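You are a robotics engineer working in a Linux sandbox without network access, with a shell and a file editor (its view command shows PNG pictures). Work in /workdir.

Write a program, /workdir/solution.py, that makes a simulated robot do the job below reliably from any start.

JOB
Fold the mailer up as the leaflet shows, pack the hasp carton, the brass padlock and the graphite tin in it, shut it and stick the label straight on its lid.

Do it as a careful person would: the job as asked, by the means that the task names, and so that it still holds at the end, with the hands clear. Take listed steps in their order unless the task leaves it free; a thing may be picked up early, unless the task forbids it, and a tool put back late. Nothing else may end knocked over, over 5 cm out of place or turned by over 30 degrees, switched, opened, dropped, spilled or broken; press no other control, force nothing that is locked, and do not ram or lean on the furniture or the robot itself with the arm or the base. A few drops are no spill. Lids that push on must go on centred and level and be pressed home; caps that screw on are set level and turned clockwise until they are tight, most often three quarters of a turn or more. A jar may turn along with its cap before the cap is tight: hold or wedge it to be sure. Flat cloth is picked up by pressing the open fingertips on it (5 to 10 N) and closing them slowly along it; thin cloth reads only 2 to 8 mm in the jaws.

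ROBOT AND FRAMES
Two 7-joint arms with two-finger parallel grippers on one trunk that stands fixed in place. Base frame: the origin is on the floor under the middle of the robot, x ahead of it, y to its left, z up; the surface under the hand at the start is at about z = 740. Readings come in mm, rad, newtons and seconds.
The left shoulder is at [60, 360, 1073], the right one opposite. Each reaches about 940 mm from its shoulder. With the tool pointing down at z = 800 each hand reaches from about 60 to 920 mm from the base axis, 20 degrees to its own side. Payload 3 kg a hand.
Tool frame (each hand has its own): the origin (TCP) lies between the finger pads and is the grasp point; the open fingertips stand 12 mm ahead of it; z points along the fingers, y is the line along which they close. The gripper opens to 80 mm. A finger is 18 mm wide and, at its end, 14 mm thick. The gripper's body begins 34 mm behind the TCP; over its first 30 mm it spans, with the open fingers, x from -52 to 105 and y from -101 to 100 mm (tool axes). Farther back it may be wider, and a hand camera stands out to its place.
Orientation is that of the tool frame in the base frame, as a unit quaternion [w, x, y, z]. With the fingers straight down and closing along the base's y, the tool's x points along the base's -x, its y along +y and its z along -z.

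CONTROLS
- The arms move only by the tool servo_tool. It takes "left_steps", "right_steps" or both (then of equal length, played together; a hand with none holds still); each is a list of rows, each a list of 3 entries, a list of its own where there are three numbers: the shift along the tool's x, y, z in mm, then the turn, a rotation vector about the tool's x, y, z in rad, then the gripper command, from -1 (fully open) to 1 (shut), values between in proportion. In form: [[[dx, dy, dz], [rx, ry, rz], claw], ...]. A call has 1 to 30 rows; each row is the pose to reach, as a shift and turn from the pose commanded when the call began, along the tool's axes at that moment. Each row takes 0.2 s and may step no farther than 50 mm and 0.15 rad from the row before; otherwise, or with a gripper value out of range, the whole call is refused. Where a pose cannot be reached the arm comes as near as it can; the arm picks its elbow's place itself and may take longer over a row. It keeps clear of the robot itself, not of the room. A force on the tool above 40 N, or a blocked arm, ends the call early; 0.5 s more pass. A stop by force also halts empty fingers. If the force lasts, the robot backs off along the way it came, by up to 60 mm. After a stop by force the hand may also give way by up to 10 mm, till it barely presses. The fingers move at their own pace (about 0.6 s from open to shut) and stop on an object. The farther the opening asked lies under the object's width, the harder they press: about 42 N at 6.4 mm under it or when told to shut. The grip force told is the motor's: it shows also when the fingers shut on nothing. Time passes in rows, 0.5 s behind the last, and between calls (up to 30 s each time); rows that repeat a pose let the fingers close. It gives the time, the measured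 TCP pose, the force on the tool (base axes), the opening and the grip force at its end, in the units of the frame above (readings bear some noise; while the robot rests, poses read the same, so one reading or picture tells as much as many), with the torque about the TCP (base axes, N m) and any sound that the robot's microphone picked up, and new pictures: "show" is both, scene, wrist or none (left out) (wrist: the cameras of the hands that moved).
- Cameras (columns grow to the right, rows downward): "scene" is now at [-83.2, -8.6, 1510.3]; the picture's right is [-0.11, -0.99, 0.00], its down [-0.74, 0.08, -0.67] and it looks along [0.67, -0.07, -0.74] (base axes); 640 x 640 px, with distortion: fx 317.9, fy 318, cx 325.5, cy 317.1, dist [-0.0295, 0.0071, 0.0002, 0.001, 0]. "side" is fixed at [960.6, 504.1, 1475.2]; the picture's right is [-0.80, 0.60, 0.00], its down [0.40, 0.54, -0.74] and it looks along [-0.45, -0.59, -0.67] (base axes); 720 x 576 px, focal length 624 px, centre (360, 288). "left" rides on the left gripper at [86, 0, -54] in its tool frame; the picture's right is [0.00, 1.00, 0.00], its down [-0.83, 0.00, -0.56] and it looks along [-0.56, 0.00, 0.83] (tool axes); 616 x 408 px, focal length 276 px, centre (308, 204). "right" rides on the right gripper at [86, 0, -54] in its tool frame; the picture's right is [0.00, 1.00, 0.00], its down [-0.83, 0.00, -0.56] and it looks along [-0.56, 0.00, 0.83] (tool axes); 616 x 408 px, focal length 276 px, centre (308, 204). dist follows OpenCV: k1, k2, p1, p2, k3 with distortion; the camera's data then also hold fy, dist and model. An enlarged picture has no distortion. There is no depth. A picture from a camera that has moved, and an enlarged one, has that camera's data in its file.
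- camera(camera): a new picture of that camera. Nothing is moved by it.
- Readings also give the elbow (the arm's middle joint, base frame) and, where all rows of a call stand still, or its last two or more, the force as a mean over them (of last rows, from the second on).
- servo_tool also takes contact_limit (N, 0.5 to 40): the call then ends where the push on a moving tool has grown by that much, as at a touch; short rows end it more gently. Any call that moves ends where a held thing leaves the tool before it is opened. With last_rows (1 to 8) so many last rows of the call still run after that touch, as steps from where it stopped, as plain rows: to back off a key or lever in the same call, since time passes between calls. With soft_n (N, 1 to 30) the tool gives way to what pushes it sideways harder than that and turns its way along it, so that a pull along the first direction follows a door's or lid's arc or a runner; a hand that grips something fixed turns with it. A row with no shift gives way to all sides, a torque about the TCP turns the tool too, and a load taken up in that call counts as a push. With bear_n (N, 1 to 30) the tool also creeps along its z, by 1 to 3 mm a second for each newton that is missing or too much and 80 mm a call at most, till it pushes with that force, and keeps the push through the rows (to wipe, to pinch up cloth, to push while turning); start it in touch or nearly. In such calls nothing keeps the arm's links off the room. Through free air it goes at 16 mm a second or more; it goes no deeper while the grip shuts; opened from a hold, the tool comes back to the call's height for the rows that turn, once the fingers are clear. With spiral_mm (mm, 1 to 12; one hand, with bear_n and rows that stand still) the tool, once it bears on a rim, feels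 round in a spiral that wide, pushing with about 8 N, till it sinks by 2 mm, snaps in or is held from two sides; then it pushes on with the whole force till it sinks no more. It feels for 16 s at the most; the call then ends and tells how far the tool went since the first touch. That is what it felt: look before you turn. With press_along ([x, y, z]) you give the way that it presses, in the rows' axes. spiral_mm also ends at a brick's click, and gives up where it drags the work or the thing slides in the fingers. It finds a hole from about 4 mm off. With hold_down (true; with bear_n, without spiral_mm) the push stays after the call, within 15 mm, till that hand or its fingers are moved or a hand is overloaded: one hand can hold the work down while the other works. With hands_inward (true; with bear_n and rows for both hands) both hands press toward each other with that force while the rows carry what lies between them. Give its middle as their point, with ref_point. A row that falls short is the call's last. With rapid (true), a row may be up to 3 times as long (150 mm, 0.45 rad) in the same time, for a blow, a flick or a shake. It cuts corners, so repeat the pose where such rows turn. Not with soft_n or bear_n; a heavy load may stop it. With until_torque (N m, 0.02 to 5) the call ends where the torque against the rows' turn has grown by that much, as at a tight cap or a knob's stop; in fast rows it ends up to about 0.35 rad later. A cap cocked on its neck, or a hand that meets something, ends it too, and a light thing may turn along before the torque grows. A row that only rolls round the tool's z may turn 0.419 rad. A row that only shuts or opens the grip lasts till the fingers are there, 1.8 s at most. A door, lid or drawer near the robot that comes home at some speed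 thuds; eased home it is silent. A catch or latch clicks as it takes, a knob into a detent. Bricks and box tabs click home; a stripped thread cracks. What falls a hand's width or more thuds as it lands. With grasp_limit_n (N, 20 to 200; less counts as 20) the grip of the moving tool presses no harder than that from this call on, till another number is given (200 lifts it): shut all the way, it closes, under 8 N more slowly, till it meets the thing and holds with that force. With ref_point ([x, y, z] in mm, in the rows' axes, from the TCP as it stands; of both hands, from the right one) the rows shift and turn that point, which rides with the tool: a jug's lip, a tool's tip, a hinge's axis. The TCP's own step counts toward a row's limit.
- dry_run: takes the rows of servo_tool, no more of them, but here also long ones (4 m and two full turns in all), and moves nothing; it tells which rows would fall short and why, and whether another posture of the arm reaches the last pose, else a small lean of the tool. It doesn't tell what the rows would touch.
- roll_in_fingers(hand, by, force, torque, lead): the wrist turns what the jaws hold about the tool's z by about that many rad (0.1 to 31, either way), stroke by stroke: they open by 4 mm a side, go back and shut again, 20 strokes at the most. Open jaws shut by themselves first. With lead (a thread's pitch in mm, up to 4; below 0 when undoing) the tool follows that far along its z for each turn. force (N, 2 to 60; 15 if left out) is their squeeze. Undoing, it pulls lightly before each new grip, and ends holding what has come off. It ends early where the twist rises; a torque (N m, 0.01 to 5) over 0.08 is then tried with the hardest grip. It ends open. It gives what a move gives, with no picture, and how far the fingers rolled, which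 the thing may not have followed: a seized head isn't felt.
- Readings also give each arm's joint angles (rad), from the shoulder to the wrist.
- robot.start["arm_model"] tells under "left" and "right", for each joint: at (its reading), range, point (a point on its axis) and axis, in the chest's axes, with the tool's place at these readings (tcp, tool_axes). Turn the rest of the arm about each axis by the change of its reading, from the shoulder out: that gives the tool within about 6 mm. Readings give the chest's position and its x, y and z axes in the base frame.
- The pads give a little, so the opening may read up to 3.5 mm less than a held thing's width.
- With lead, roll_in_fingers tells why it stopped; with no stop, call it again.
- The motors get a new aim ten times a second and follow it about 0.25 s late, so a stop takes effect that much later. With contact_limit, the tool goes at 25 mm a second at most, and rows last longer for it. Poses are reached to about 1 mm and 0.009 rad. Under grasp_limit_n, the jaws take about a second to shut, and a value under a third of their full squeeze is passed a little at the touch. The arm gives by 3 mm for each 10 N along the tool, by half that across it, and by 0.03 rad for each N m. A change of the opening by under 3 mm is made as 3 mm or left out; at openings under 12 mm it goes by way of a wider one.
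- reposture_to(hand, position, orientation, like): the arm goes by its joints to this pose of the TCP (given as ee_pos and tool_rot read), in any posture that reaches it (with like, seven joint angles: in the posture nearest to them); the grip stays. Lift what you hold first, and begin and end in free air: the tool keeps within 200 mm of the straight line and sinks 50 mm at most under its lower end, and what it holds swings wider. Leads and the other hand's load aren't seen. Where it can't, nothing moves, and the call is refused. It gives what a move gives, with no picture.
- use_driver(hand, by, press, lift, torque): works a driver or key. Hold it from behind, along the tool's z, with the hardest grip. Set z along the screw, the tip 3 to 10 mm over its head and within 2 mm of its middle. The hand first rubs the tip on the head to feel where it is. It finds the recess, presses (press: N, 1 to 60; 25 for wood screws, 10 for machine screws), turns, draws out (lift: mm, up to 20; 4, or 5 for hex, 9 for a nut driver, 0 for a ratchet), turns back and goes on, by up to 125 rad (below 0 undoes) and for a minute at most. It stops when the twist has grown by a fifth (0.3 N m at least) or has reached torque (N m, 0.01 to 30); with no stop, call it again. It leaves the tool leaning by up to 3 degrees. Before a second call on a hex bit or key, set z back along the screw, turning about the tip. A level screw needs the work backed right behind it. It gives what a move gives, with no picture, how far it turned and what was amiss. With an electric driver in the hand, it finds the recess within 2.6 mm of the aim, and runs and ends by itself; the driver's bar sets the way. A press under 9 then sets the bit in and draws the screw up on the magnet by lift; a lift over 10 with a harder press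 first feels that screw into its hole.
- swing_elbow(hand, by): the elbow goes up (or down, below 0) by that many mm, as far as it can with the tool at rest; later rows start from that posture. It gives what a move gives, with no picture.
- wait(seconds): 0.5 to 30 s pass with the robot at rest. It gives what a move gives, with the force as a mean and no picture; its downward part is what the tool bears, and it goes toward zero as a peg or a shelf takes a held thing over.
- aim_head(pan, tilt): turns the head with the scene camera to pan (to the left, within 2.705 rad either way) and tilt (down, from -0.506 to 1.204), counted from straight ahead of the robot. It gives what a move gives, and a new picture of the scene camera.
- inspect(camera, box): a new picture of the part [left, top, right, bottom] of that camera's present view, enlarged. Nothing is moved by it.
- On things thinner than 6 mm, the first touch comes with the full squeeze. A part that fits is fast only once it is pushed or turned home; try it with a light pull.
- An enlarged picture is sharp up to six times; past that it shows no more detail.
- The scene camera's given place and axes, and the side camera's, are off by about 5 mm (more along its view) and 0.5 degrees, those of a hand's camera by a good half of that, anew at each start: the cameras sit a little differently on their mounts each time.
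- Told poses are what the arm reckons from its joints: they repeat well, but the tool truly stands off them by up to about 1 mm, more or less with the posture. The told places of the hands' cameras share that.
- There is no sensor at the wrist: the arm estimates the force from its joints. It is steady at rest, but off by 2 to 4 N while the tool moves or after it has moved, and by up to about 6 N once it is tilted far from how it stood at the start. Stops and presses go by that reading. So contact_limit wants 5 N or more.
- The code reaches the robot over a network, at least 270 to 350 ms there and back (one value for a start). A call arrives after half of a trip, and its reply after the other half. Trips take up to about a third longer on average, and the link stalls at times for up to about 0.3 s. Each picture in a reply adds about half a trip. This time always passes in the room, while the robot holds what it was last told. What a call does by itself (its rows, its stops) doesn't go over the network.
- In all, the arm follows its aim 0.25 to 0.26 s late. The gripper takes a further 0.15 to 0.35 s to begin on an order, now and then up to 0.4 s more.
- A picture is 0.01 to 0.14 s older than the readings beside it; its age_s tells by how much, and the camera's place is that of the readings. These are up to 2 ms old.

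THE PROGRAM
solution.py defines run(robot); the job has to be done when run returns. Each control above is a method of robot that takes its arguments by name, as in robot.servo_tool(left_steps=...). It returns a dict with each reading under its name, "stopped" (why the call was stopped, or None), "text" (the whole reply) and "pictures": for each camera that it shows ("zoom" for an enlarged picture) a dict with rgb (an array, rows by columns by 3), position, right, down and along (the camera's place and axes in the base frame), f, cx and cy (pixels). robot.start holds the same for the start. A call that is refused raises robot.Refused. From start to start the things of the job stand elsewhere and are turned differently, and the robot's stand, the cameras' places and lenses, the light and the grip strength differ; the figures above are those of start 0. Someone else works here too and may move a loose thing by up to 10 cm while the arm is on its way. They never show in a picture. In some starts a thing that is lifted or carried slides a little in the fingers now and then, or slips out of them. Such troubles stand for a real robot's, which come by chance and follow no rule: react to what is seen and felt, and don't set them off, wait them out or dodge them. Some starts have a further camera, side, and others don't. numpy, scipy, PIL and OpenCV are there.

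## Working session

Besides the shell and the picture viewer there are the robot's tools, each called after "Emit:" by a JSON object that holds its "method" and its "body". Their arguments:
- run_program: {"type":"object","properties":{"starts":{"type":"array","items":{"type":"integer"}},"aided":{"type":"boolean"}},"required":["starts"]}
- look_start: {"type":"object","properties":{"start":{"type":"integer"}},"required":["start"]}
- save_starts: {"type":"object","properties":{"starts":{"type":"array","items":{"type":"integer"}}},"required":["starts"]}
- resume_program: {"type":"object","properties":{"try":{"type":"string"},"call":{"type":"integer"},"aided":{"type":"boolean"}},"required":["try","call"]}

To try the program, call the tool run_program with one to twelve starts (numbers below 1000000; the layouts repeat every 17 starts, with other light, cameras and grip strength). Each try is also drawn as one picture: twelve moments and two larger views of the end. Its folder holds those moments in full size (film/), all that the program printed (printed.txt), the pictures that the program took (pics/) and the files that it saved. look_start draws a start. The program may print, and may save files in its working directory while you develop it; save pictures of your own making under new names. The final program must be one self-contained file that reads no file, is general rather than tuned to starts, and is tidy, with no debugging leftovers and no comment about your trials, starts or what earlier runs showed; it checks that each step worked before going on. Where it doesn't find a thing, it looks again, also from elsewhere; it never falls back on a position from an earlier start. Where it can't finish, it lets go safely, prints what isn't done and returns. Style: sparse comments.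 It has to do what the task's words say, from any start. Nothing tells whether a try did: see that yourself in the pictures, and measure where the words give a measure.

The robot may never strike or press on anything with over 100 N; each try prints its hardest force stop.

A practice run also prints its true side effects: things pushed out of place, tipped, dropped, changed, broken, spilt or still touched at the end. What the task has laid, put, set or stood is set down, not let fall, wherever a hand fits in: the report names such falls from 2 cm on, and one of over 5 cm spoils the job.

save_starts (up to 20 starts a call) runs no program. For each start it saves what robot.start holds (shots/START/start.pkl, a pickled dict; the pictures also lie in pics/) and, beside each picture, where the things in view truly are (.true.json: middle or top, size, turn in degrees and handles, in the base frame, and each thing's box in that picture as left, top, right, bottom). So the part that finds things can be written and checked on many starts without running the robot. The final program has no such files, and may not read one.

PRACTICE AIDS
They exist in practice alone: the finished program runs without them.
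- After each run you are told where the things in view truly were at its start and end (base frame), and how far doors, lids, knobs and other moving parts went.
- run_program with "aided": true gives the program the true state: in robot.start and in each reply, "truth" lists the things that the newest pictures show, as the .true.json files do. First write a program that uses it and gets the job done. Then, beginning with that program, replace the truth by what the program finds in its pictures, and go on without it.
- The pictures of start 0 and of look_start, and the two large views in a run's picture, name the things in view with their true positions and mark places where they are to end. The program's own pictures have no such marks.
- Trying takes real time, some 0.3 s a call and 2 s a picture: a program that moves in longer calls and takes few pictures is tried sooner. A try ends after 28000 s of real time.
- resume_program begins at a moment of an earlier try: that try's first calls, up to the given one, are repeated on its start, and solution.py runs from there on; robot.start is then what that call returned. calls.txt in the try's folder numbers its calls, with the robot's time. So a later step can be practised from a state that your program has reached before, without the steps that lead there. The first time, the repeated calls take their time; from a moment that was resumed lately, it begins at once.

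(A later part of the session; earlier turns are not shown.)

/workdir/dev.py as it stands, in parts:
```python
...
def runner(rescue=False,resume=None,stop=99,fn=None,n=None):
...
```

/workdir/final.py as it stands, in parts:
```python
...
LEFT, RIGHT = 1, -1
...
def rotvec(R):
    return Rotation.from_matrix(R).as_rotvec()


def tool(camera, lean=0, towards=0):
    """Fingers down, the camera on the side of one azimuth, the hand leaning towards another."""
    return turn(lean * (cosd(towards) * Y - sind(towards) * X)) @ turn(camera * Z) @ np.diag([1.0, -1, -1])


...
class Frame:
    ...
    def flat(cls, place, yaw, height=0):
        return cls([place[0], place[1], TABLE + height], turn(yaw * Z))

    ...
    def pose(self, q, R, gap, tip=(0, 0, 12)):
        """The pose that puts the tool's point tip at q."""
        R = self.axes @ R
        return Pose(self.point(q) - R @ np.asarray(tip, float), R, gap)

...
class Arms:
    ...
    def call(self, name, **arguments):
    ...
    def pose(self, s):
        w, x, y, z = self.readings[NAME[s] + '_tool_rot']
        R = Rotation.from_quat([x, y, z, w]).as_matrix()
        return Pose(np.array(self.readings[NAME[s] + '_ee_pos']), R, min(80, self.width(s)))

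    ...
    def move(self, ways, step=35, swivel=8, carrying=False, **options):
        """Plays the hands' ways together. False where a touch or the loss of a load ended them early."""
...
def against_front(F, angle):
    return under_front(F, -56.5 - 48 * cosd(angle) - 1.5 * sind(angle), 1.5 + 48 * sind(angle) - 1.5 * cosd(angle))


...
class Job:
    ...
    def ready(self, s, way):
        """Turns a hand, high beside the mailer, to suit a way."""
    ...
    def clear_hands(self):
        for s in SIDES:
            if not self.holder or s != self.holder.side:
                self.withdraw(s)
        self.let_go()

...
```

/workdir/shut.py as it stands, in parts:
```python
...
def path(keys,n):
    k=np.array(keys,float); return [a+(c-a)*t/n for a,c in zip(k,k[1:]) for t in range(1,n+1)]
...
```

```bash
cd /workdir && grep -n -B4 -A3 'stopped in' runs/071_start6/log.txt | grep -v 'held thing\|as much as' | grep -B4 -A3 'force' | cut -c1-260 | head -40; ./sm 071 220 2
```

```text
38-  .[48] t86 serv approach:872<fold_front:969 F 1 2 w 80.0 80.0 | [465.0, -151.0, 742.0] 1 0 
39-  fit[51] fit:773<look:780<approach:873 len 1585 share 0.97 moved 1 0.3s err [ 0.6  0.3 -0.5] 0.2 
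40-  .[52] t89 serv fold_front:973 F 1 2 w 80.0 80.0 | [465.0, -151.0, 742.0] 1 0 
41-  ![53] t91 serv fold_front:974 F 1 16 w 80.0 80.0 | [465.0, -151.0, 741.0] 1 0 
42:  ![54] t93 serv fold_front:976 F 2 2 w 80.0 80.0 stopped in row 6 (right hand): the force on the tool passed its limit at 40 N (the reading | [466.0, -151.0, 742.0] 1 0 
43:stopped in row 6 (right hand): the force on the tool passed its limit at 40 N (the readings are from after the stop); the commanded pose is now the measured one
44-  .[55] t95 serv withdraw:857<clear_hands:863 F 2 2 w 80.0 80.0 | [466.0, -151.0, 741.0] 1 0 
45-  .[56] t98 serv ready:843<park:848 F 2 2 w 80.0 80.0 
46-  .[57] t101 repo swing:245<ready:845 F 1 3 w 80.0 80.0 
## runs/071_start1: == FAILED shut the lid
the lid does not stay shut
the right hand fell short of a pose
the right hand fell short of a pose
the right hand fell short of a pose
the right hand fell short of a pose
the right hand fell short of a pose
the right hand fell short of a pose
the right hand fell short of a pose
the right hand fell short of a pose
== FAILED shut the lid
== end [530.0, -16.0, 741.0] 18 0 LLW=88 LWT=89 RFE=90 RBE=90 RLW=89 ROW=90 RWT=89 RIW=90 label [  -7.7 -273.    76. ] -11 hasp  [ -4.7 -50.   11. ] -90 brass [-14.   47.6  11. ] -3 graph [ 3.5 -5.3 11. ] -50
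  fit[405] fit:773<look:780<shut:1266 len 391 share 0.26 moved 45 0.3s err [-15.4  -1.3   0.5] -10.0  BAD
  fit[405] fit:773<look:780<shut:1266 len 519 share 0.35 moved 50 0.3s err [-13.4  -2.2   0.5] -8.6  BAD
## runs/071_start2: == DONE t975 real 1658
the lid does not stay shut
== end [532.0, -66.0, 741.0] 13 0 LBE=90 LOW=90 LWT=88 RFE=90 RLW=89 ROW=90 RWT=89 RIW=90 label [ -1.4 -19.2  59. ] 1 hasp  [ -0.1 -49.2  11. ] -90 brass [ 6.7 46.7 11. ] -1 graph [ 0.1 -4.1 11. ] -54
  fit[121] fit:773<look_in_hand:797<fold_ears:1036 len 824 share 0.88 moved 10 0.2s err [ 0.8  4.2 -0.2] -1.5 tilt 21/21 ROW=11/2 RWT=2/10 RIW=3/9 BAD
## runs/071_start4: == DONE t932 real 1517
== end [502.0, -68.0, 741.0] 1 0 LLW=89 LOW=90 LWT=83 LIW=96 RLW=89 ROW=90 RWT=77 RIW=102 label [  1.6 -21.   59. ] 2 hasp  [ -2.9 -50.   11. ] 88 brass [-12.2  46.2  11. ] 0 graph [ 2. -2. 11.] -29
  fit[251] fit:773<look_in_hand:797<tip:914 len 1865 share 0.99 moved 14 0.3s err [-0.5 -1.6  0.1] 3.1 tilt 27/27 LFE=86/77 RWT=97/74 RIW=91/105 BAD
## runs/071_start6: == DONE t933 real 1529
stopped in row 6 (right hand): the force on the tool passed its limit at 40 N (the readings are from after the stop); the commanded pose is now the measured one
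== end [479.0, -174.0, 741.0] 1 0 LLW=89 LOW=90 LWT=89 RFE=90 RLW=89 ROW=90 RWT=90 RIW=89 label [ -0.3 -18.   59. ] 1 hasp  [ -0.8 -48.   11. ] -89 brass [-9.2 47.2 11. ] 0 graph [12.1  4.8 11. ] -43
## runs/071_start9: == DONE t944 real 1549
the mailer slipped in the fingers
== end [506.0, -132.0, 741.0] -1 0 LOW=90 LWT=89 RFE=90 RBE=90 RLW=89 ROW=90 RWT=89 RIW=90 label [  1.3 -20.   59. ] 1 hasp  [ -2.2 -47.   11. ] -89 brass [-10.8  45.8  11. ] 1 graph [ 3.1 -2.9 11. ] -46
  fit[114] fit:773<look_in_hand:797<tip:914 len 587 share 0.51 moved 9 0.3s err [-1.5  8.4 38.2] 0.7 tilt 27/11 FW=90/84 BW=63/70 RFE=4/-1 RBE=8/-1 RLW=12/0 ROW=18/2 RIW=8/1 BAD
  fit[181] fit:773<look_in_hand:797<fold_ears:1036 len 908 share 0.99 moved 2 0.2s err [ 0.   0.4 -0.6] -2.2 tilt 26/26 LBE=89/84 LWT=1/6 RWT=2/8 BAD
## runs/071_start10: == FAILED shut the lid
the lid does not stay shut
the right hand fell short of a pose
the right hand fell short of a pose
the right hand fell short of a pose
the right hand fell short of a pose
the right hand fell short of a pose
the right hand fell short of a pose
the right hand fell short of a pose
the right hand fell short of a pose
== FAILED shut the lid
== end [562.0, -53.0, 741.0] 14 0 L=48 LLW=88 LWT=88 RFE=90 RBE=90 RLW=89 ROW=90 RWT=89 RIW=91 label [ -94.3 -390.8   76. ] 9 hasp  [ -3.4 -50.7  11. ] -89 brass [-12.4  45.3  11. ] 0 graph [-1.5 -5.8 11. ] 26
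  fit[426] fit:773<look:780<shut:1266 len 452 share 0.31 moved 45 0.2s err [-10.7  -1.2   0.5] -7.8  BAD
  fit[426] fit:773<look:780<shut:1266 len 531 share 0.36 moved 60 0.2s err [-3.7 -1.6  0.5] -3.3 LOW=84/90 BAD
## runs/071_start12: == FAILED fold the front wall
the left hand fell short of a pose
the left hand fell short of a pose
the left hand fell short of a pose
the left hand fell short of a pose
the left hand fell short of a pose
== FAILED fold the front wall
== end [369.0, -176.0, 742.0] 1 0  label [  86.7 -303.6   76. ] -13 hasp  [ 91.5 371.5  17. ] 5 brass [161.5 372.2  17. ] 86 graph [ 19.5 369.7  17. ] 2
## runs/071_start16: == FAILED shut the lid
the graphite tin slipped from the fingers
the lid does not stay shut
the right hand fell short of a pose
the right hand fell short of a pose
the right hand fell short of a pose
the right hand fell short of a pose
the right hand fell short of a pose
the right hand fell short of a pose
the right hand fell short of a pose
the right hand fell short of a pose
== FAILED shut the lid
== end [520.0, -37.0, 741.0] 55 0 L=54 TF=-6 RFE=90 RBE=90 RLW=88 ROW=90 RWT=90 RIW=89 label [-187.1 -320.3   76. ] -87 hasp  [ -9.4 -49.3  11. ] 83 brass [-2.3 52.1 11. ] -9 graph [ 5.9 -3.2 11. ] -34
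  fit[420] fit:773<look:780<shut:1266 len 55 share 0.10 moved 22 0.3s err [-32.3 -39.9   0.5] -55.4 L=90/54 TF=90/-6 BAD
  fit[420] fit:773<look:780<shut:1266 len 122 share 0.20 moved 24 0.3s err [-36.2 -43.7   0.5] -56.4 L=69/54 TF=82/-6 BAD
```

```bash
cd /workdir && for s in 1 2 6 9 10 16; do echo "# $s"; grep 'lock_side:110[1-5]' runs/071_start$s/log.txt | grep -v fit | python3 -c "
import sys,re
for l in sys.stdin:
    n=re.search(r'\[(\d+)\]',l)[1]; ln=re.search(r'lock_side:(\d+)',l)[1][-1]; w=re.search(r' w (\S+) (\S+)',l); F=re.search(r' F (\S+) (\S+)',l)
    a=dict(re.findall(r'([A-Z]+)=(-?\d+)',l)); left=float(w[2])<4; h='L' if left else 'R'; 
    print(f\"{h}{ln}:w{w[1 if left else 2]},{a.get(h+'OW')}/{a.get(h+'WT')}/{a.get(h+'IW')}{'*' if 'click' in l else ''}\",end=' ' if ln!='5' else '\n')
"; done
```

```text
# 1
R1:w33.3,89/98/50 R1:w25.8,89/98/62 R1:w20.6,90/77/90 R1:w11.4,90/69/111 R1:w15.8,90/69/106 R1:w9.8,90/80/100* R1:w11.0,90/80/99 R3:w17.1,90/80/99 R4:w17.1,90/89/90 R5:w17.1,90/89/90
L1:w31.8,90/99/46 L1:w26.2,90/99/60 L1:w23.7,90/88/75 L1:w17.0,90/71/101 L1:w14.2,90/70/107 L1:w10.7,90/78/101 L3:w16.8,90/79/100 L4:w16.8,90/89/91* L5:w16.8,90/89/91
# 2
R1:w31.3,90/99/47 R1:w31.3,90/99/49 R1:w25.8,90/99/60 R1:w22.9,90/85/78 R1:w16.6,90/71/102 R1:w9.2,90/74/107 R1:w9.2,90/73/107 R3:w17.2,90/78/101 R4:w17.2,90/89/90* R5:w17.2,90/89/90
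L1:w32.8,90/99/41 L1:w25.6,90/99/59 L1:w25.4,90/98/61 L1:w18.7,90/76/93 L1:w13.7,90/70/109 L1:w10.7,90/70/109 L3:w16.8,90/70/108 L4:w16.8,90/70/108 L5:w16.8,90/70/108
L1:w31.7,90/70/108 L1:w23.9,90/70/108 L1:w17.8,90/70/108 L1:w14.5,90/70/108 L1:w10.7,90/70/108 L1:w10.7,90/70/108 L3:w16.8,90/70/108 L4:w16.8,90/70/108 L5:w16.8,90/70/108
L1:w31.7,90/70/108 L1:w24.1,90/70/108 L1:w18.3,90/70/108 L1:w13.2,90/69/109 L1:w10.5,90/79/100 L1:w10.3,90/79/100 L3:w17.2,90/79/100 L4:w17.2,90/88/91* L5:w17.2,90/88/91
# 6
R1:w31.9,90/99/46 R1:w26.4,90/99/59 R1:w22.0,90/82/83 R1:w17.1,90/72/100 R1:w11.5,90/81/98* R1:w11.5,90/81/98 R3:w17.4,90/81/98 R4:w17.4,90/90/89 R5:w17.4,90/90/89
L1:w32.2,90/99/46 L1:w26.0,90/99/59 L1:w24.8,90/92/68 L1:w19.5,90/78/90 L1:w9.3,90/74/106 L1:w9.3,90/74/106 L3:w17.4,90/78/101 L4:w17.4,90/89/90* L5:w17.4,90/89/90
# 9
R1:w32.0,90/99/49 R1:w26.0,90/99/60 R1:w21.8,90/82/83 R1:w13.0,90/69/110 R1:w13.3,90/69/110 R1:w10.7,90/70/109 R1:w10.7,90/70/109 R3:w16.6,90/70/109 R4:w16.6,90/70/108 R5:w16.6,90/70/108
R1:w31.7,90/70/108 R1:w23.7,90/70/108 R1:w17.7,90/70/108 R1:w14.3,90/70/108 R1:w10.4,90/79/100 R1:w10.4,90/79/100 R3:w17.4,90/79/100 R4:w17.4,90/89/90* R5:w17.4,90/89/90
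L1:w32.0,90/99/48 L1:w26.3,90/98/60 L1:w21.1,90/79/88 L1:w23.9,90/80/100 L1:w13.8,90/80/99* L1:w10.9,90/81/98 L3:w16.9,90/81/98 L4:w16.9,90/89/90 L5:w16.9,90/89/90
# 10
R1:w32.0,90/98/47 R1:w25.8,90/98/61 R1:w20.7,90/78/89 R1:w11.6,90/70/110 R1:w11.9,90/72/108 R1:w10.9,90/80/99* R1:w10.9,90/80/99 R3:w16.7,90/80/99 R4:w16.7,90/89/90 R5:w16.7,90/89/90
L1:w30.9,90/99/47 L1:w26.2,90/99/59 L1:w21.4,90/80/86 L1:w15.3,90/70/105 L1:w9.2,90/71/110 L1:w9.2,90/71/110 L3:w17.3,90/70/109 L4:w17.3,90/70/109 L5:w17.3,90/70/109
L1:w32.0,88/66/83 L1:w22.4,90/79/88 L1:w18.7,90/72/101 L1:w18.7,90/72/101 L1:w13.6,90/69/109 L1:w10.5,90/69/109 L1:w10.5,90/69/109 L3:w17.3,90/69/109 L4:w17.7,89/74/98 L5:w17.7,89/74/98
L1:w32.0,87/71/78 L1:w22.4,90/79/87 L1:w12.6,90/69/111 L1:w17.7,90/70/106 L1:w14.6,90/70/107 L1:w13.6,90/79/100 L1:w10.5,90/79/100 L3:w16.7,90/79/100 L4:w16.7,90/88/91* L5:w16.7,90/88/91
# 16
R1:w32.3,89/98/49 R1:w25.7,90/99/60 R1:w20.5,90/78/89 R1:w15.2,90/80/100 R1:w15.2,90/80/99* R1:w9.2,90/81/100 R3:w17.5,90/81/98 R4:w17.5,90/90/89 R5:w17.5,90/90/89
L1:w30.4,90/99/47 L1:w25.4,90/98/60 L1:w20.5,90/78/88 L1:w11.9,90/71/109 L1:w14.9,90/70/109 L1:w11.2,90/80/99 L3:w17.2,90/80/99 L4:w17.2,90/89/90* L5:w17.2,90/89/90
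```

```bash
cd /workdir && for s in 1 2 4 6 9 10 16; do echo "# $s"; grep 'fold_front:9[78][0-9] ' runs/071_start$s/log.txt | grep -v 'fit\|approach' | sed -E 's/\.0\b//g; s/ +/ /g; s/serv fold_front//; s/w [0-9.]+ [0-9.]+//' | cut -c1-90 | head -12 | tr '\n' ';'; echo; done; grep -h 'hardest\|force stop' runs/071_start*/printed.txt | head; sed -n 50,58p runs/071_start6/calls.txt | cut -c1-300
```

```text
# 1
 .[51] t87 :973 F 1 3  | [463, 17, 742] 0 0 ; ![52] t89 :974 F 1 17  | [463, 17, 741] 0 0 ; ![53] t91 :976 F 1 17  | [463, 17, 741] 0 0 ; .[54] t98 :977 F 8 12  | [466, 17, 741] 0 0 FW=135; ![55] t105 wait wait:186<fold_front:979 F 8 12  | [466, 17, 741] 0 0 FW=135; ![56] t108 :980 F 3 13  | [466, 17, 741] 0 0 FW=79; .[59] t115 :983 F 2 2  | [466, 17, 742] 0 0 FW=79;
# 2
 .[51] t82 :973 F 2 2  | [413, -59, 742] 0 0 ; ![52] t83 :974 F 2 20  | [413, -59, 741] 0 0 ; ![53] t85 :976 F 2 20  | [413, -59, 741] 0 0 ; ![54] t92 :977 F 13 16  | [416, -59, 741] -1 0 FW=136 RFE=-3; ![55] t99 wait wait:186<fold_front:979 F 13 17  | [416, -59, 741] -1 0 FW=137 RFE=-4; ![56] t102 :980 F 2 17  | [416, -59, 741] -1 0 FW=80; .[59] t108 :983 F 2 4  | [415, -59, 741] -1 0 FW=80;
# 4
 .[51] t90 :973 F 2 1  | [464, -57, 741] 0 0 ; ![52] t91 :974 F 2 22  | [464, -57, 741] 0 0 ; ![53] t93 :976 F 3 22  | [464, -57, 741] 0 0 ; ![54] t100 :977 F 11 19  | [467, -56, 741] -1 0 FW=136 RFE=-2; ![55] t107 wait wait:186<fold_front:979 F 10 19  | [467, -56, 741] -1 0 FW=136 RFE=-3; ![56] t110 :980 F 2 19  | [467, -56, 741] -1 0 FW=80; .[59] t117 :983 F 2 2  | [467, -56, 742] -1 0 FW=80;
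# 6
 .[52] t89 :973 F 1 2  | [465, -151, 742] 1 0 ; ![53] t91 :974 F 1 16  | [465, -151, 741] 1 0 ; ![54] t93 :976 F 2 2  stopped in row 6 (right hand): the force on the tool passed its lim; .[70] t124 :973 F 2 3  | [466, -151, 741] 1 0 ; ![71] t125 :974 F 2 19  | [466, -151, 741] 1 0 ; ![72] t127 :976 F 1 19  | [466, -151, 741] 1 0 ; ![73] t134 :977 F 10 14  | [470, -150, 741] 1 0 FW=136 RFE=-3; ![74] t141 wait wait:186<fold_front:979 F 9 15  | [470, -150, 741] 1 0 FW=136 RFE=-4; ![75] t145 :980 F 1 15  | [470, -150, 741] 1 0 FW=80; .[78] t152 :983 F 2 2  | [469, -150, 742] 1 0 FW=80;
# 9
 .[51] t85 :973 F 2 2  | [415, -142, 742] 0 0 ; ![52] t87 :974 F 2 18  | [415, -142, 741] 0 0 ; ![53] t89 :976 F 3 18  | [415, -142, 741] 0 0 ; ![54] t96 :977 F 12 13  | [419, -142, 741] 0 0 FW=136 RFE=-2; ![55] t102 wait wait:186<fold_front:979 F 11 13  | [419, -142, 741] 0 0 FW=136 RFE=-3; ![56] t105 :980 F 3 14  | [419, -142, 741] 0 0 FW=80; .[59] t113 :983 F 1 3  | [419, -142, 741] 0 0 FW=80;
# 10
 .[51] t87 :973 F 3 3  | [513, -126, 741] 1 0 ; ![52] t89 :974 F 3 23  | [513, -126, 741] 1 0 ; ![53] t91 :976 F 1 24  | [513, -126, 741] 1 0 ; ![54] t98 :977 F 11 18  | [516, -126, 741] 1 0 FW=136 RFE=-3; ![55] t104 wait wait:186<fold_front:979 F 11 19  | [516, -126, 741] 1 0 FW=136 RFE=-4; ![56] t107 :980 F 2 18  | [516, -126, 741] 1 0 FW=80; .[59] t114 :983 F 2 3  | [516, -126, 741] 1 0 FW=80;
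# 16
 .[50] t80 :973 F 1 2  | [515, -76, 742] 0 0 ; ![51] t81 :974 F 1 18  | [515, -76, 741] 0 0 ; ![52] t83 :976 F 2 18  | [515, -76, 741] 0 0 ; ![53] t90 :977 F 13 11  | [518, -75, 741] 0 0 FW=136 RFE=-3; ![54] t97 wait wait:186<fold_front:979 F 13 12  | [519, -75, 741] 0 0 FW=137 RFE=-4; .[55] t100 :980 F 2 11  | [518, -75, 741] 0 0 FW=80; .[58] t107 :983 F 2 1  | [518, -75, 742] 0 0 FW=80;
50 86.8 s inspect
51 87.4 s inspect
52 89.3 s servo_tool
53 90.9 s servo_tool
54 93.3 s servo_tool
55 95.2 s servo_tool
56 98.1 s servo_tool
57 100.8 s reposture_to
58 102.6 s servo_tool
```

```bash
cd /workdir && grep 'fell short\|out of reach\|short of' -B3 runs/071_start12/log.txt | head -14 | cut -c1-330; cat tmp/r1.py; ./mont 2 640 'runs/071_start12/film/*' 2>/dev/null; ls runs/071_start12/film
```

```text
  .[50] t80 serv fold_front:973 F 2 3 w 79.7 79.4 | [364.0, -176.0, 742.0] 0 0 
  ![51] t81 serv fold_front:974 F 2 23 w 79.7 79.4 | [364.0, -176.0, 741.0] 0 0 
  ![52] t83 serv fold_front:976 F 2 23 w 79.7 79.4 row 5 (row 5: the arm would meet the robot's body; short by 7.0 mm and 0.0 rad) | [364.0, -176.0, 741.0] 0 0 
the left hand fell short of a pose
--
  .[68] t114 serv fold_front:973 F 2 3 w 79.7 79.4 | [365.0, -176.0, 742.0] 0 0 
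  ![69] t115 serv fold_front:974 F 2 22 w 79.7 79.4 | [365.0, -176.0, 741.0] 0 0 
  ![70] t117 serv fold_front:976 F 2 22 w 79.7 79.4 row 5 (row 5: the arm would meet the robot's body; short by 7.0 mm and 0.0 rad) | [365.0, -176.0, 741.0] 0 0 
the left hand fell short of a pose
--
  .[86] t147 serv fold_front:973 F 2 3 w 79.7 79.4 | [366.0, -176.0, 742.0] 0 0 
  ![87] t148 serv fold_front:974 F 1 22 w 79.7 79.4 | [366.0, -176.0, 741.0] 0 0 
  ![88] t150 serv fold_front:976 F 3 22 w 79.7 79.4 row 5 (row 5: the arm would meet the robot's body; short by 5.0 mm and 0.0 rad) | [366.0, -176.0, 741.0] 0 0 
the left hand fell short of a pose
import sys; sys.path.insert(0,'/workdir')
import fake
from fake import *
np.set_printoptions(precision=2,suppress=True,linewidth=200)
old=fi.Chain.solve
def mv(s,ways,step=35,swivel=8,carrying=False,**o):
    plan={h:s.rows(h,w,step,swivel) for h,w in ways.items()}; k=site()
    for h,r in plan.items():
        bad=None
        for i,new in enumerate(r):
            s.aim[h]=new; s.q[h],m=s.chains[h].solve(new,s.q[h],22)
            if m<0.06 and (not bad or m<bad[0]): bad=(m,i,len(r),s.q[h].copy(),new.p)
        if bad: print(s.i,k,NAME[h],f'{bad[0]:.2f}',*bad[1:])
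    return True
FArms.move=mv
for i in map(int,sys.argv[1:]):
    j=FJob(i)
    for n,st in steps_of(j): st()
print(j.arms.chains[1].low,j.arms.chains[1].high,j.arms.chains[-1].low,j.arms.chains[-1].high)
00_0s.png
01_13s.png
02_30s.png
03_48s.png
04_65s.png
05_83s.png
06_100s.png
07_117s.png
08_140s.png
09_166s.png
10_198s.png
11_231s.png
```

```bash
cd /workdir && for s in 1 10 16; do echo "# $s"; grep 'short' -B1 runs/071_start$s/log.txt | grep -v '^--\|^the' | head -8 | sed -E 's/\.0\b//g; s/ +/ /g' | cut -c1-230; done; grep -h 'moved [0-9][0-9]' runs/071_start*/log.txt | grep -v 'look_in_hand\|survey\|shut:1266' | cut -c1-150 | head -20
```

```text
# 1
 .[412] t808 repo swing:245<ready:845 F 1 2 w 59.5 49.8 
 ![413] t812 serv approach:872<shut:1248 F 1 4 w 39.7 49.8 row 10 (row 10: the arm is stretched; short by 21 mm and 0 rad) | [530, -16, 741] 18 0 FW=90 L=49 TF=62 LFE=90 LLW=88 LWT=89 RFE=90 RLW=89 RWT=89 RIW=90
 .[416] t818 repo swing:245<ready:845 F 2 3 w 39.7 49.8 
 ![417] t819 serv withdraw:857<clear_hands:863 F 2 3 w 39.7 49.8 row 1 (row 1: the arm is stretched; short by 21 mm and 0 rad) | [530, -16, 741] 18 0 LLW=88 LWT=89 RFE=90 RBE=90 RLW=89 ROW=90 RWT=89 RIW=90
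 .[420] t826 repo swing:245<ready:845 F 1 2 w 39.7 49.8 
 ![421] t829 serv approach:872<shut:1248 F 1 3 w 39.7 49.8 row 10 (row 10: the arm is stretched; short by 20 mm and 0 rad) | [530, -16, 741] 18 0 FW=90 L=49 TF=62 LFE=90 LLW=88 LWT=89 RFE=90 RLW=89 RWT=89 RIW=90
 .[424] t835 repo swing:245<ready:845 F 2 2 w 39.7 49.8 
 ![425] t836 serv withdraw:857<clear_hands:863 F 2 2 w 39.7 49.8 row 1 (row 1: the arm is stretched; short by 21 mm and 0 rad) | [530, -16, 741] 18 0 LLW=88 LWT=89 RFE=90 RBE=90 RLW=89 ROW=90 RWT=89 RIW=90
# 10
 .[432] t832 repo swing:245<ready:845 F 1 4 w 60.2 49.6 
 ![433] t836 serv approach:872<shut:1248 F 1 3 w 40.1 49.6 row 10 (row 10: the arm is stretched; short by 35 mm and 0 rad) | [562, -53, 741] 14 0 FW=90 BW=91 L=48 TF=61 LFE=90 LLW=88 LWT=88 LIW=91 RLW=89 RWT=89
 .[436] t842 repo swing:245<ready:845 F 2 3 w 40.1 49.6 
 ![437] t844 serv withdraw:857<clear_hands:863 F 2 3 w 40.1 49.6 row 1 (row 1: the arm is stretched; short by 21 mm and 0 rad) | [562, -53, 741] 14 0 L=48 LLW=88 LWT=88 RFE=90 RBE=90 RLW=89 ROW=90 RWT=89 RIW=91
 .[440] t849 repo swing:245<ready:845 F 3 1 w 40.1 49.6 
 ![441] t852 serv approach:872<shut:1248 F 1 2 w 40.1 49.6 row 10 (row 10: the arm is stretched; short by 35 mm and 0 rad) | [562, -53, 741] 14 0 FW=90 L=48 TF=61 LFE=90 LLW=88 LWT=88 RFE=90 RLW=89 RWT=89 RIW=91
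 .[444] t858 repo swing:245<ready:845 F 1 2 w 40.1 49.6 
 ![445] t859 serv withdraw:857<clear_hands:863 F 1 2 w 40.1 49.6 row 1 (row 1: the arm is stretched; short by 21 mm and 0 rad) | [562, -53, 741] 14 0 L=48 LLW=88 LWT=88 RFE=90 RBE=90 RLW=89 ROW=90 RWT=89 RIW=91
# 16
 .[431] t801 repo swing:245<ready:845 F 2 1 w 59.1 49.8 
 ![432] t804 serv approach:872<shut:1248 F 1 1 w 39.9 49.8 row 9 (row 9: joint 1 at its end (1 is at the shoulder); short by 5 mm and 0 rad) | [520, -37, 741] 55 0 FW=90 BW=91 L=54 TF=-6 LLW=89 LOW=90 LWT=89 LIW=90 RLW=88 RWT=90
 .[435] t810 repo swing:245<ready:845 F 2 2 w 39.9 49.8 
 ![436] t811 serv withdraw:857<clear_hands:863 F 1 1 w 39.9 49.8 row 1 (row 1: joint 1 at its end (1 is at the shoulder); short by 21 mm and 0 rad) | [520, -37, 741] 55 0 L=54 TF=-6 RFE=90 RBE=90 RLW=88 ROW=90 RWT=90 RIW=89
 .[439] t818 repo swing:245<ready:845 F 2 2 w 39.9 49.8 
 ![440] t822 serv approach:872<shut:1248 F 2 2 w 39.9 49.8 row 9 (row 9: joint 1 at its end (1 is at the shoulder); short by 5 mm and 0 rad) | [520, -37, 741] 55 0 FW=90 BW=91 L=54 TF=-6 LLW=89 LOW=90 LWT=89 LIW=90 RLW=88 RWT=90
 .[443] t829 repo swing:245<ready:845 F 2 2 w 39.9 49.8 
 ![444] t830 serv withdraw:857<clear_hands:863 F 1 1 w 39.9 49.8 row 1 (row 1: joint 1 at its end (1 is at the shoulder); short by 21 mm and 0 rad) | [520, -37, 741] 55 0 L=54 TF=-6 RFE=90 RBE=90 RLW=88 ROW=90 RWT=90 RIW=89
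  fit[358] fit:773<look:780<approach:873 len 1574 share 0.93 moved 13 0.2s err [0.8 0.5 0.5] 0.6 RWT=83/90
```

```bash
cd /workdir
cat > solution.py <<'E'
import sys; sys.path.insert(0,'/workdir')
import dev
from final import *
def ex(job):
    A=job.arms; job.box=F=Frame.flat((363,-176),0); job.clear_hands()
    def uf(F,u,z,lean,az=180): return F.pose([u,32,z],tool(0,lean,az),80,(8.7,46.6,12))
    def dry(poses):
        p,R,_=A.aim[LEFT]
        r=A.robot.dry_run(left_steps=[[((q.p-p)@R).tolist(),rotvec(R.T@q.R).tolist(),-1] for q in poses]); return r['text'].replace('\n',' | ')[:330]
    job.ready(LEFT,[uf(F,-115,110,35),uf(F,-128,-14,35),against_front(F,90),against_front(F,143)]); A.move({LEFT:[uf(F,-115,110,35)]})
    print(A.readings['left_joint angles'],A.readings['left_elbow'])
    for lean in(35,31,27):
        for u in(-140,-128,-118,-108):
            print(lean,u,dry([uf(F,u,60,lean),uf(F,u,30,lean),uf(F,u,0,lean),uf(F,u,-14,lean)]))
    p,R,_=A.aim[LEFT]
    r=A.robot.servo_tool(left_steps=[[((q.p-p)@R).tolist(),[0,0,0],-1] for q in [uf(F,u,z,35) for u,z in((-140,100),(-170,90),(-200,90),(-230,90),(-260,90),(-230,90),(-200,90),(-170,90),(-140,100))]])
    print(r['text']); print({k:v for k,v in r.items() if 'reach' in k or k=='stopped'})
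run=dev.runner(stop=0,fn=ex)
E
```

```text
(no output)
```

Emit:
{"method": "run_program", "body": {"starts": [12], "aided": true}}

```text
start 12: the program ran to its end; ended at 21 s after 19 calls; force stops 0; side effects: none; picture: runs/072_start12/film.png
truly, at the start (base frame, mm): mailer middle [456.0, -176.0, 741.0], turned -119.0 degrees; hasp carton middle [454.0, 197.0, 757.0], turned 96.0 degrees; mailer inside top [459.0, -178.0, 743.0], turned -119.0 degrees; brass padlock middle [524.0, 199.0, 757.0], turned 177.0 degrees; graphite tin middle [382.0, 194.0, 757.0], turned 93.0 degrees; label middle [461.0, -478.0, 816.0], turned -102.0 degrees; label feeder middle [518.0, -489.0, 777.0], turned -102.0 degrees; mailer right lid wing middle [553.0, -350.0, 741.0], turned to 0.0 degrees (shut 90.0, open 0.0); mailer right back ear middle [473.0, -318.0, 741.0], turned to 0.0 degrees (shut 90.0, open 0.0); order board middle [454.0, 197.0, 744.0], turned 93.0 degrees; mailer left inner wall middle [548.0, -14.0, 741.0], turned to 0.0 degrees (shut 90.0, open 0.0); mailer lid middle [603.0, -260.0, 741.0], turned to -0.0 degrees (shut 90.0, open 0.0); mailer tuck flap middle [673.0, -299.0, 741.0], turned to -0.0 degrees (shut 90.0, open 0.0); mailer left wall top middle [532.0, -41.0, 741.0], turned to 0.0 degrees (shut 90.0, open 0.0); mailer back wall middle [530.0, -218.0, 741.0], turned to -0.0 degrees (shut 90.0, open 0.0); mailer right outer wall middle [396.0, -283.0, 741.0], turned to -0.0 degrees (shut 90.0, open 0.0)
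truly, at the end (base frame, mm): mailer middle [456.0, -176.0, 741.0], turned -119.0 degrees; hasp carton middle [454.0, 197.0, 757.0], turned 96.0 degrees; mailer inside top [459.0, -178.0, 743.0], turned -119.0 degrees; brass padlock middle [524.0, 199.0, 757.0], turned 177.0 degrees; graphite tin middle [382.0, 194.0, 757.0], turned 93.0 degrees; label middle [461.0, -478.0, 816.0], turned -102.0 degrees; mailer front wall middle [382.0, -134.0, 741.0], turned to 0.0 degrees (shut 90.0, open 0.0); mailer right front ear middle [326.0, -235.0, 741.0], turned to -0.0 degrees (shut 90.0, open 0.0); mailer left front ear middle [439.0, -35.0, 741.0], turned to -0.0 degrees (shut 90.0, open 0.0); label feeder middle [518.0, -489.0, 777.0], turned -102.0 degrees; mailer right outer wall middle [396.0, -283.0, 741.0], turned to -0.0 degrees (shut 90.0, open 0.0); mailer right wall top middle [380.0, -311.0, 741.0], turned to 0.0 degrees (shut 90.0, open 0.0); mailer right inner wall middle [364.0, -339.0, 741.0], turned to 0.0 degrees (shut 90.0, open 0.0); mailer left outer wall middle [516.0, -70.0, 741.0], turned to -0.0 degrees (shut 90.0, open 0.0); mailer left wall top middle [532.0, -41.0, 741.0], turned to 0.0 degrees (shut 90.0, open 0.0); mailer right back ear middle [473.0, -318.0, 741.0], turned to 0.0 degrees (shut 90.0, open 0.0)
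truly, parts that move: mailer right lid wing turns from 90 (shut) to 0 (open) degrees: 0 at the start, 0 to 0 on the way, 0 at the end; mailer right back ear turns from 90 (shut) to 0 (open) degrees: 0 at the start, 0 to 0 on the way, 0 at the end; mailer left inner wall turns from 90 (shut) to 0 (open) degrees: 0 at the start, 0 to 0 on the way, 0 at the end; mailer lid turns from 90 (shut) to 0 (open) degrees: -0 at the start, -0 to -0 on the way, -0 at the end; mailer tuck flap turns from 90 (shut) to 0 (open) degrees: -0 at the start, -0 to -0 on the way, -0 at the end; mailer left wall top turns from 90 (shut) to 0 (open) degrees: 0 at the start, 0 to 0 on the way, 0 at the end; mailer back wall turns from 90 (shut) to 0 (open) degrees: -0 at the start, -0 to -0 on the way, -0 at the end; mailer right outer wall turns from 90 (shut) to 0 (open) degrees: -0 at the start, -0 to -0 on the way, -0 at the end
```

```bash
cd /workdir && d=$(ls -d runs/* | sort | tail -1); grep -v '^  [.!]' $d/log.txt | cut -c1-400
```

```text
[-0.733, -0.475, 2.073, 2.485, -0.555, 0.361, -1.204] [-24.9, 186.0, 1336.0]
35 -140 left hand would fall short: row 4 (row 4: the arm would meet the robot's body; short by 4.0 mm and 0.0 rad; no clear posture reaches the last pose from here; it does with the tool turned by [-0.157, 0.192, -0.105] rad about the base axes)
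35 -128 left hand would fall short: row 4 (row 4: the arm would meet the robot's body; short by 4.0 mm and 0.0 rad; no clear posture reaches the last pose from here; it does with the tool turned by [-0.157, 0.192, -0.105] rad about the base axes)
35 -118 every row is in reach
35 -108 every row is in reach
31 -140 every row is in reach
31 -128 every row is in reach
31 -118 every row is in reach
31 -108 every row is in reach
27 -140 every row is in reach
27 -128 every row is in reach
27 -118 every row is in reach
27 -108 every row is in reach
t: 21.3
left_ee_pos: [210.9, -99.2, 846.9]
left_tool_rot: [0.002, 0.955, 0.004, 0.296]
left_ft_force: [1.6, -0.4, 1.6]
left_wrist_torque: [0.22, 0.05, 0.11]
left_gripper_width: 79.9
left_grip_force: 0.1
left_joint angles: [-0.691, -0.494, 2.089, 2.496, -0.517, 0.361, -1.182]
left_elbow: [-38.0, 187.1, 1332.0]
right_ee_pos: [439.5, -495.8, 1040.3]
right_tool_rot: [0.0, 0.707, -0.707, 0.0]
right_ft_force: [-0.2, 0.9, -0.8]
right_wrist_torque: [-0.01, -0.07, 0.08]
right_gripper_width: 79.9
right_grip_force: 0.0
right_joint angles: [-0.255, -0.403, -0.086, 2.574, -0.042, 0.972, -1.881]
right_elbow: [11.2, -354.9, 1396.0]
left joints allow a turn about the tool's z of: [2.793, -2.793]
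chest position: [-0.1, 0.0, 1073.0]
chest axes: [[1.0, 0.0, 0.0001], [0.0, 1.0, 0.0], [-0.0001, 0.0, 1.0]]
head pan, tilt: [-0.23, 0.909]
{'stopped': None}
== DONE t15 real 15
== end [456.0, -176.0, 741.0] -29 0  label [ 150.8 -261.7   76. ] 17 hasp  [-182.6  325.3   17. ] 35 brass [-122.3  360.9   17. ] -64 graph [-244.1  287.7   17. ] 32
```

```bash
cd /workdir && sed -n 415,419p runs/071_start1/calls.txt; sed -n 50,53p runs/071_start12/calls.txt; grep -h 'row [0-9]* (row' runs/071_start{2,4,6,9}/log.txt | cut -c1-220 | head; grep -rhl 'out of reach' runs/0[0-3]*/printed.txt runs/0[0-3]*/log.txt 2>/dev/null | head -3 | while read f; do grep -h 'out of reach' $f | head -2 | cut -c1-300; done
```

```text
415 816.8 s servo_tool
416 818.2 s reposture_to
417 819.4 s servo_tool
418 821.6 s reposture_to
419 824.6 s servo_tool
50 80.0 s servo_tool
51 81.4 s servo_tool
52 83.2 s servo_tool
53 85.0 s servo_tool
left hand out of reach, approached as far as the arm can: row 8 (row 8: the arm would meet the other arm; short by 13.0 mm and 0.0 rad)
['stopped', 'text', 't', 'left_ee_pos', 'left_tool_rot', 'left_ft_force', 'left_wrist_torque', 'left_gripper_width', 'left_grip_force', 'left_joint angles', 'left_elbow', 'left hand out of reach, approached as far as the arm can', 'right_ee_pos', 'right_tool_rot', 'right_ft_force', 'right_wrist_torq
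```

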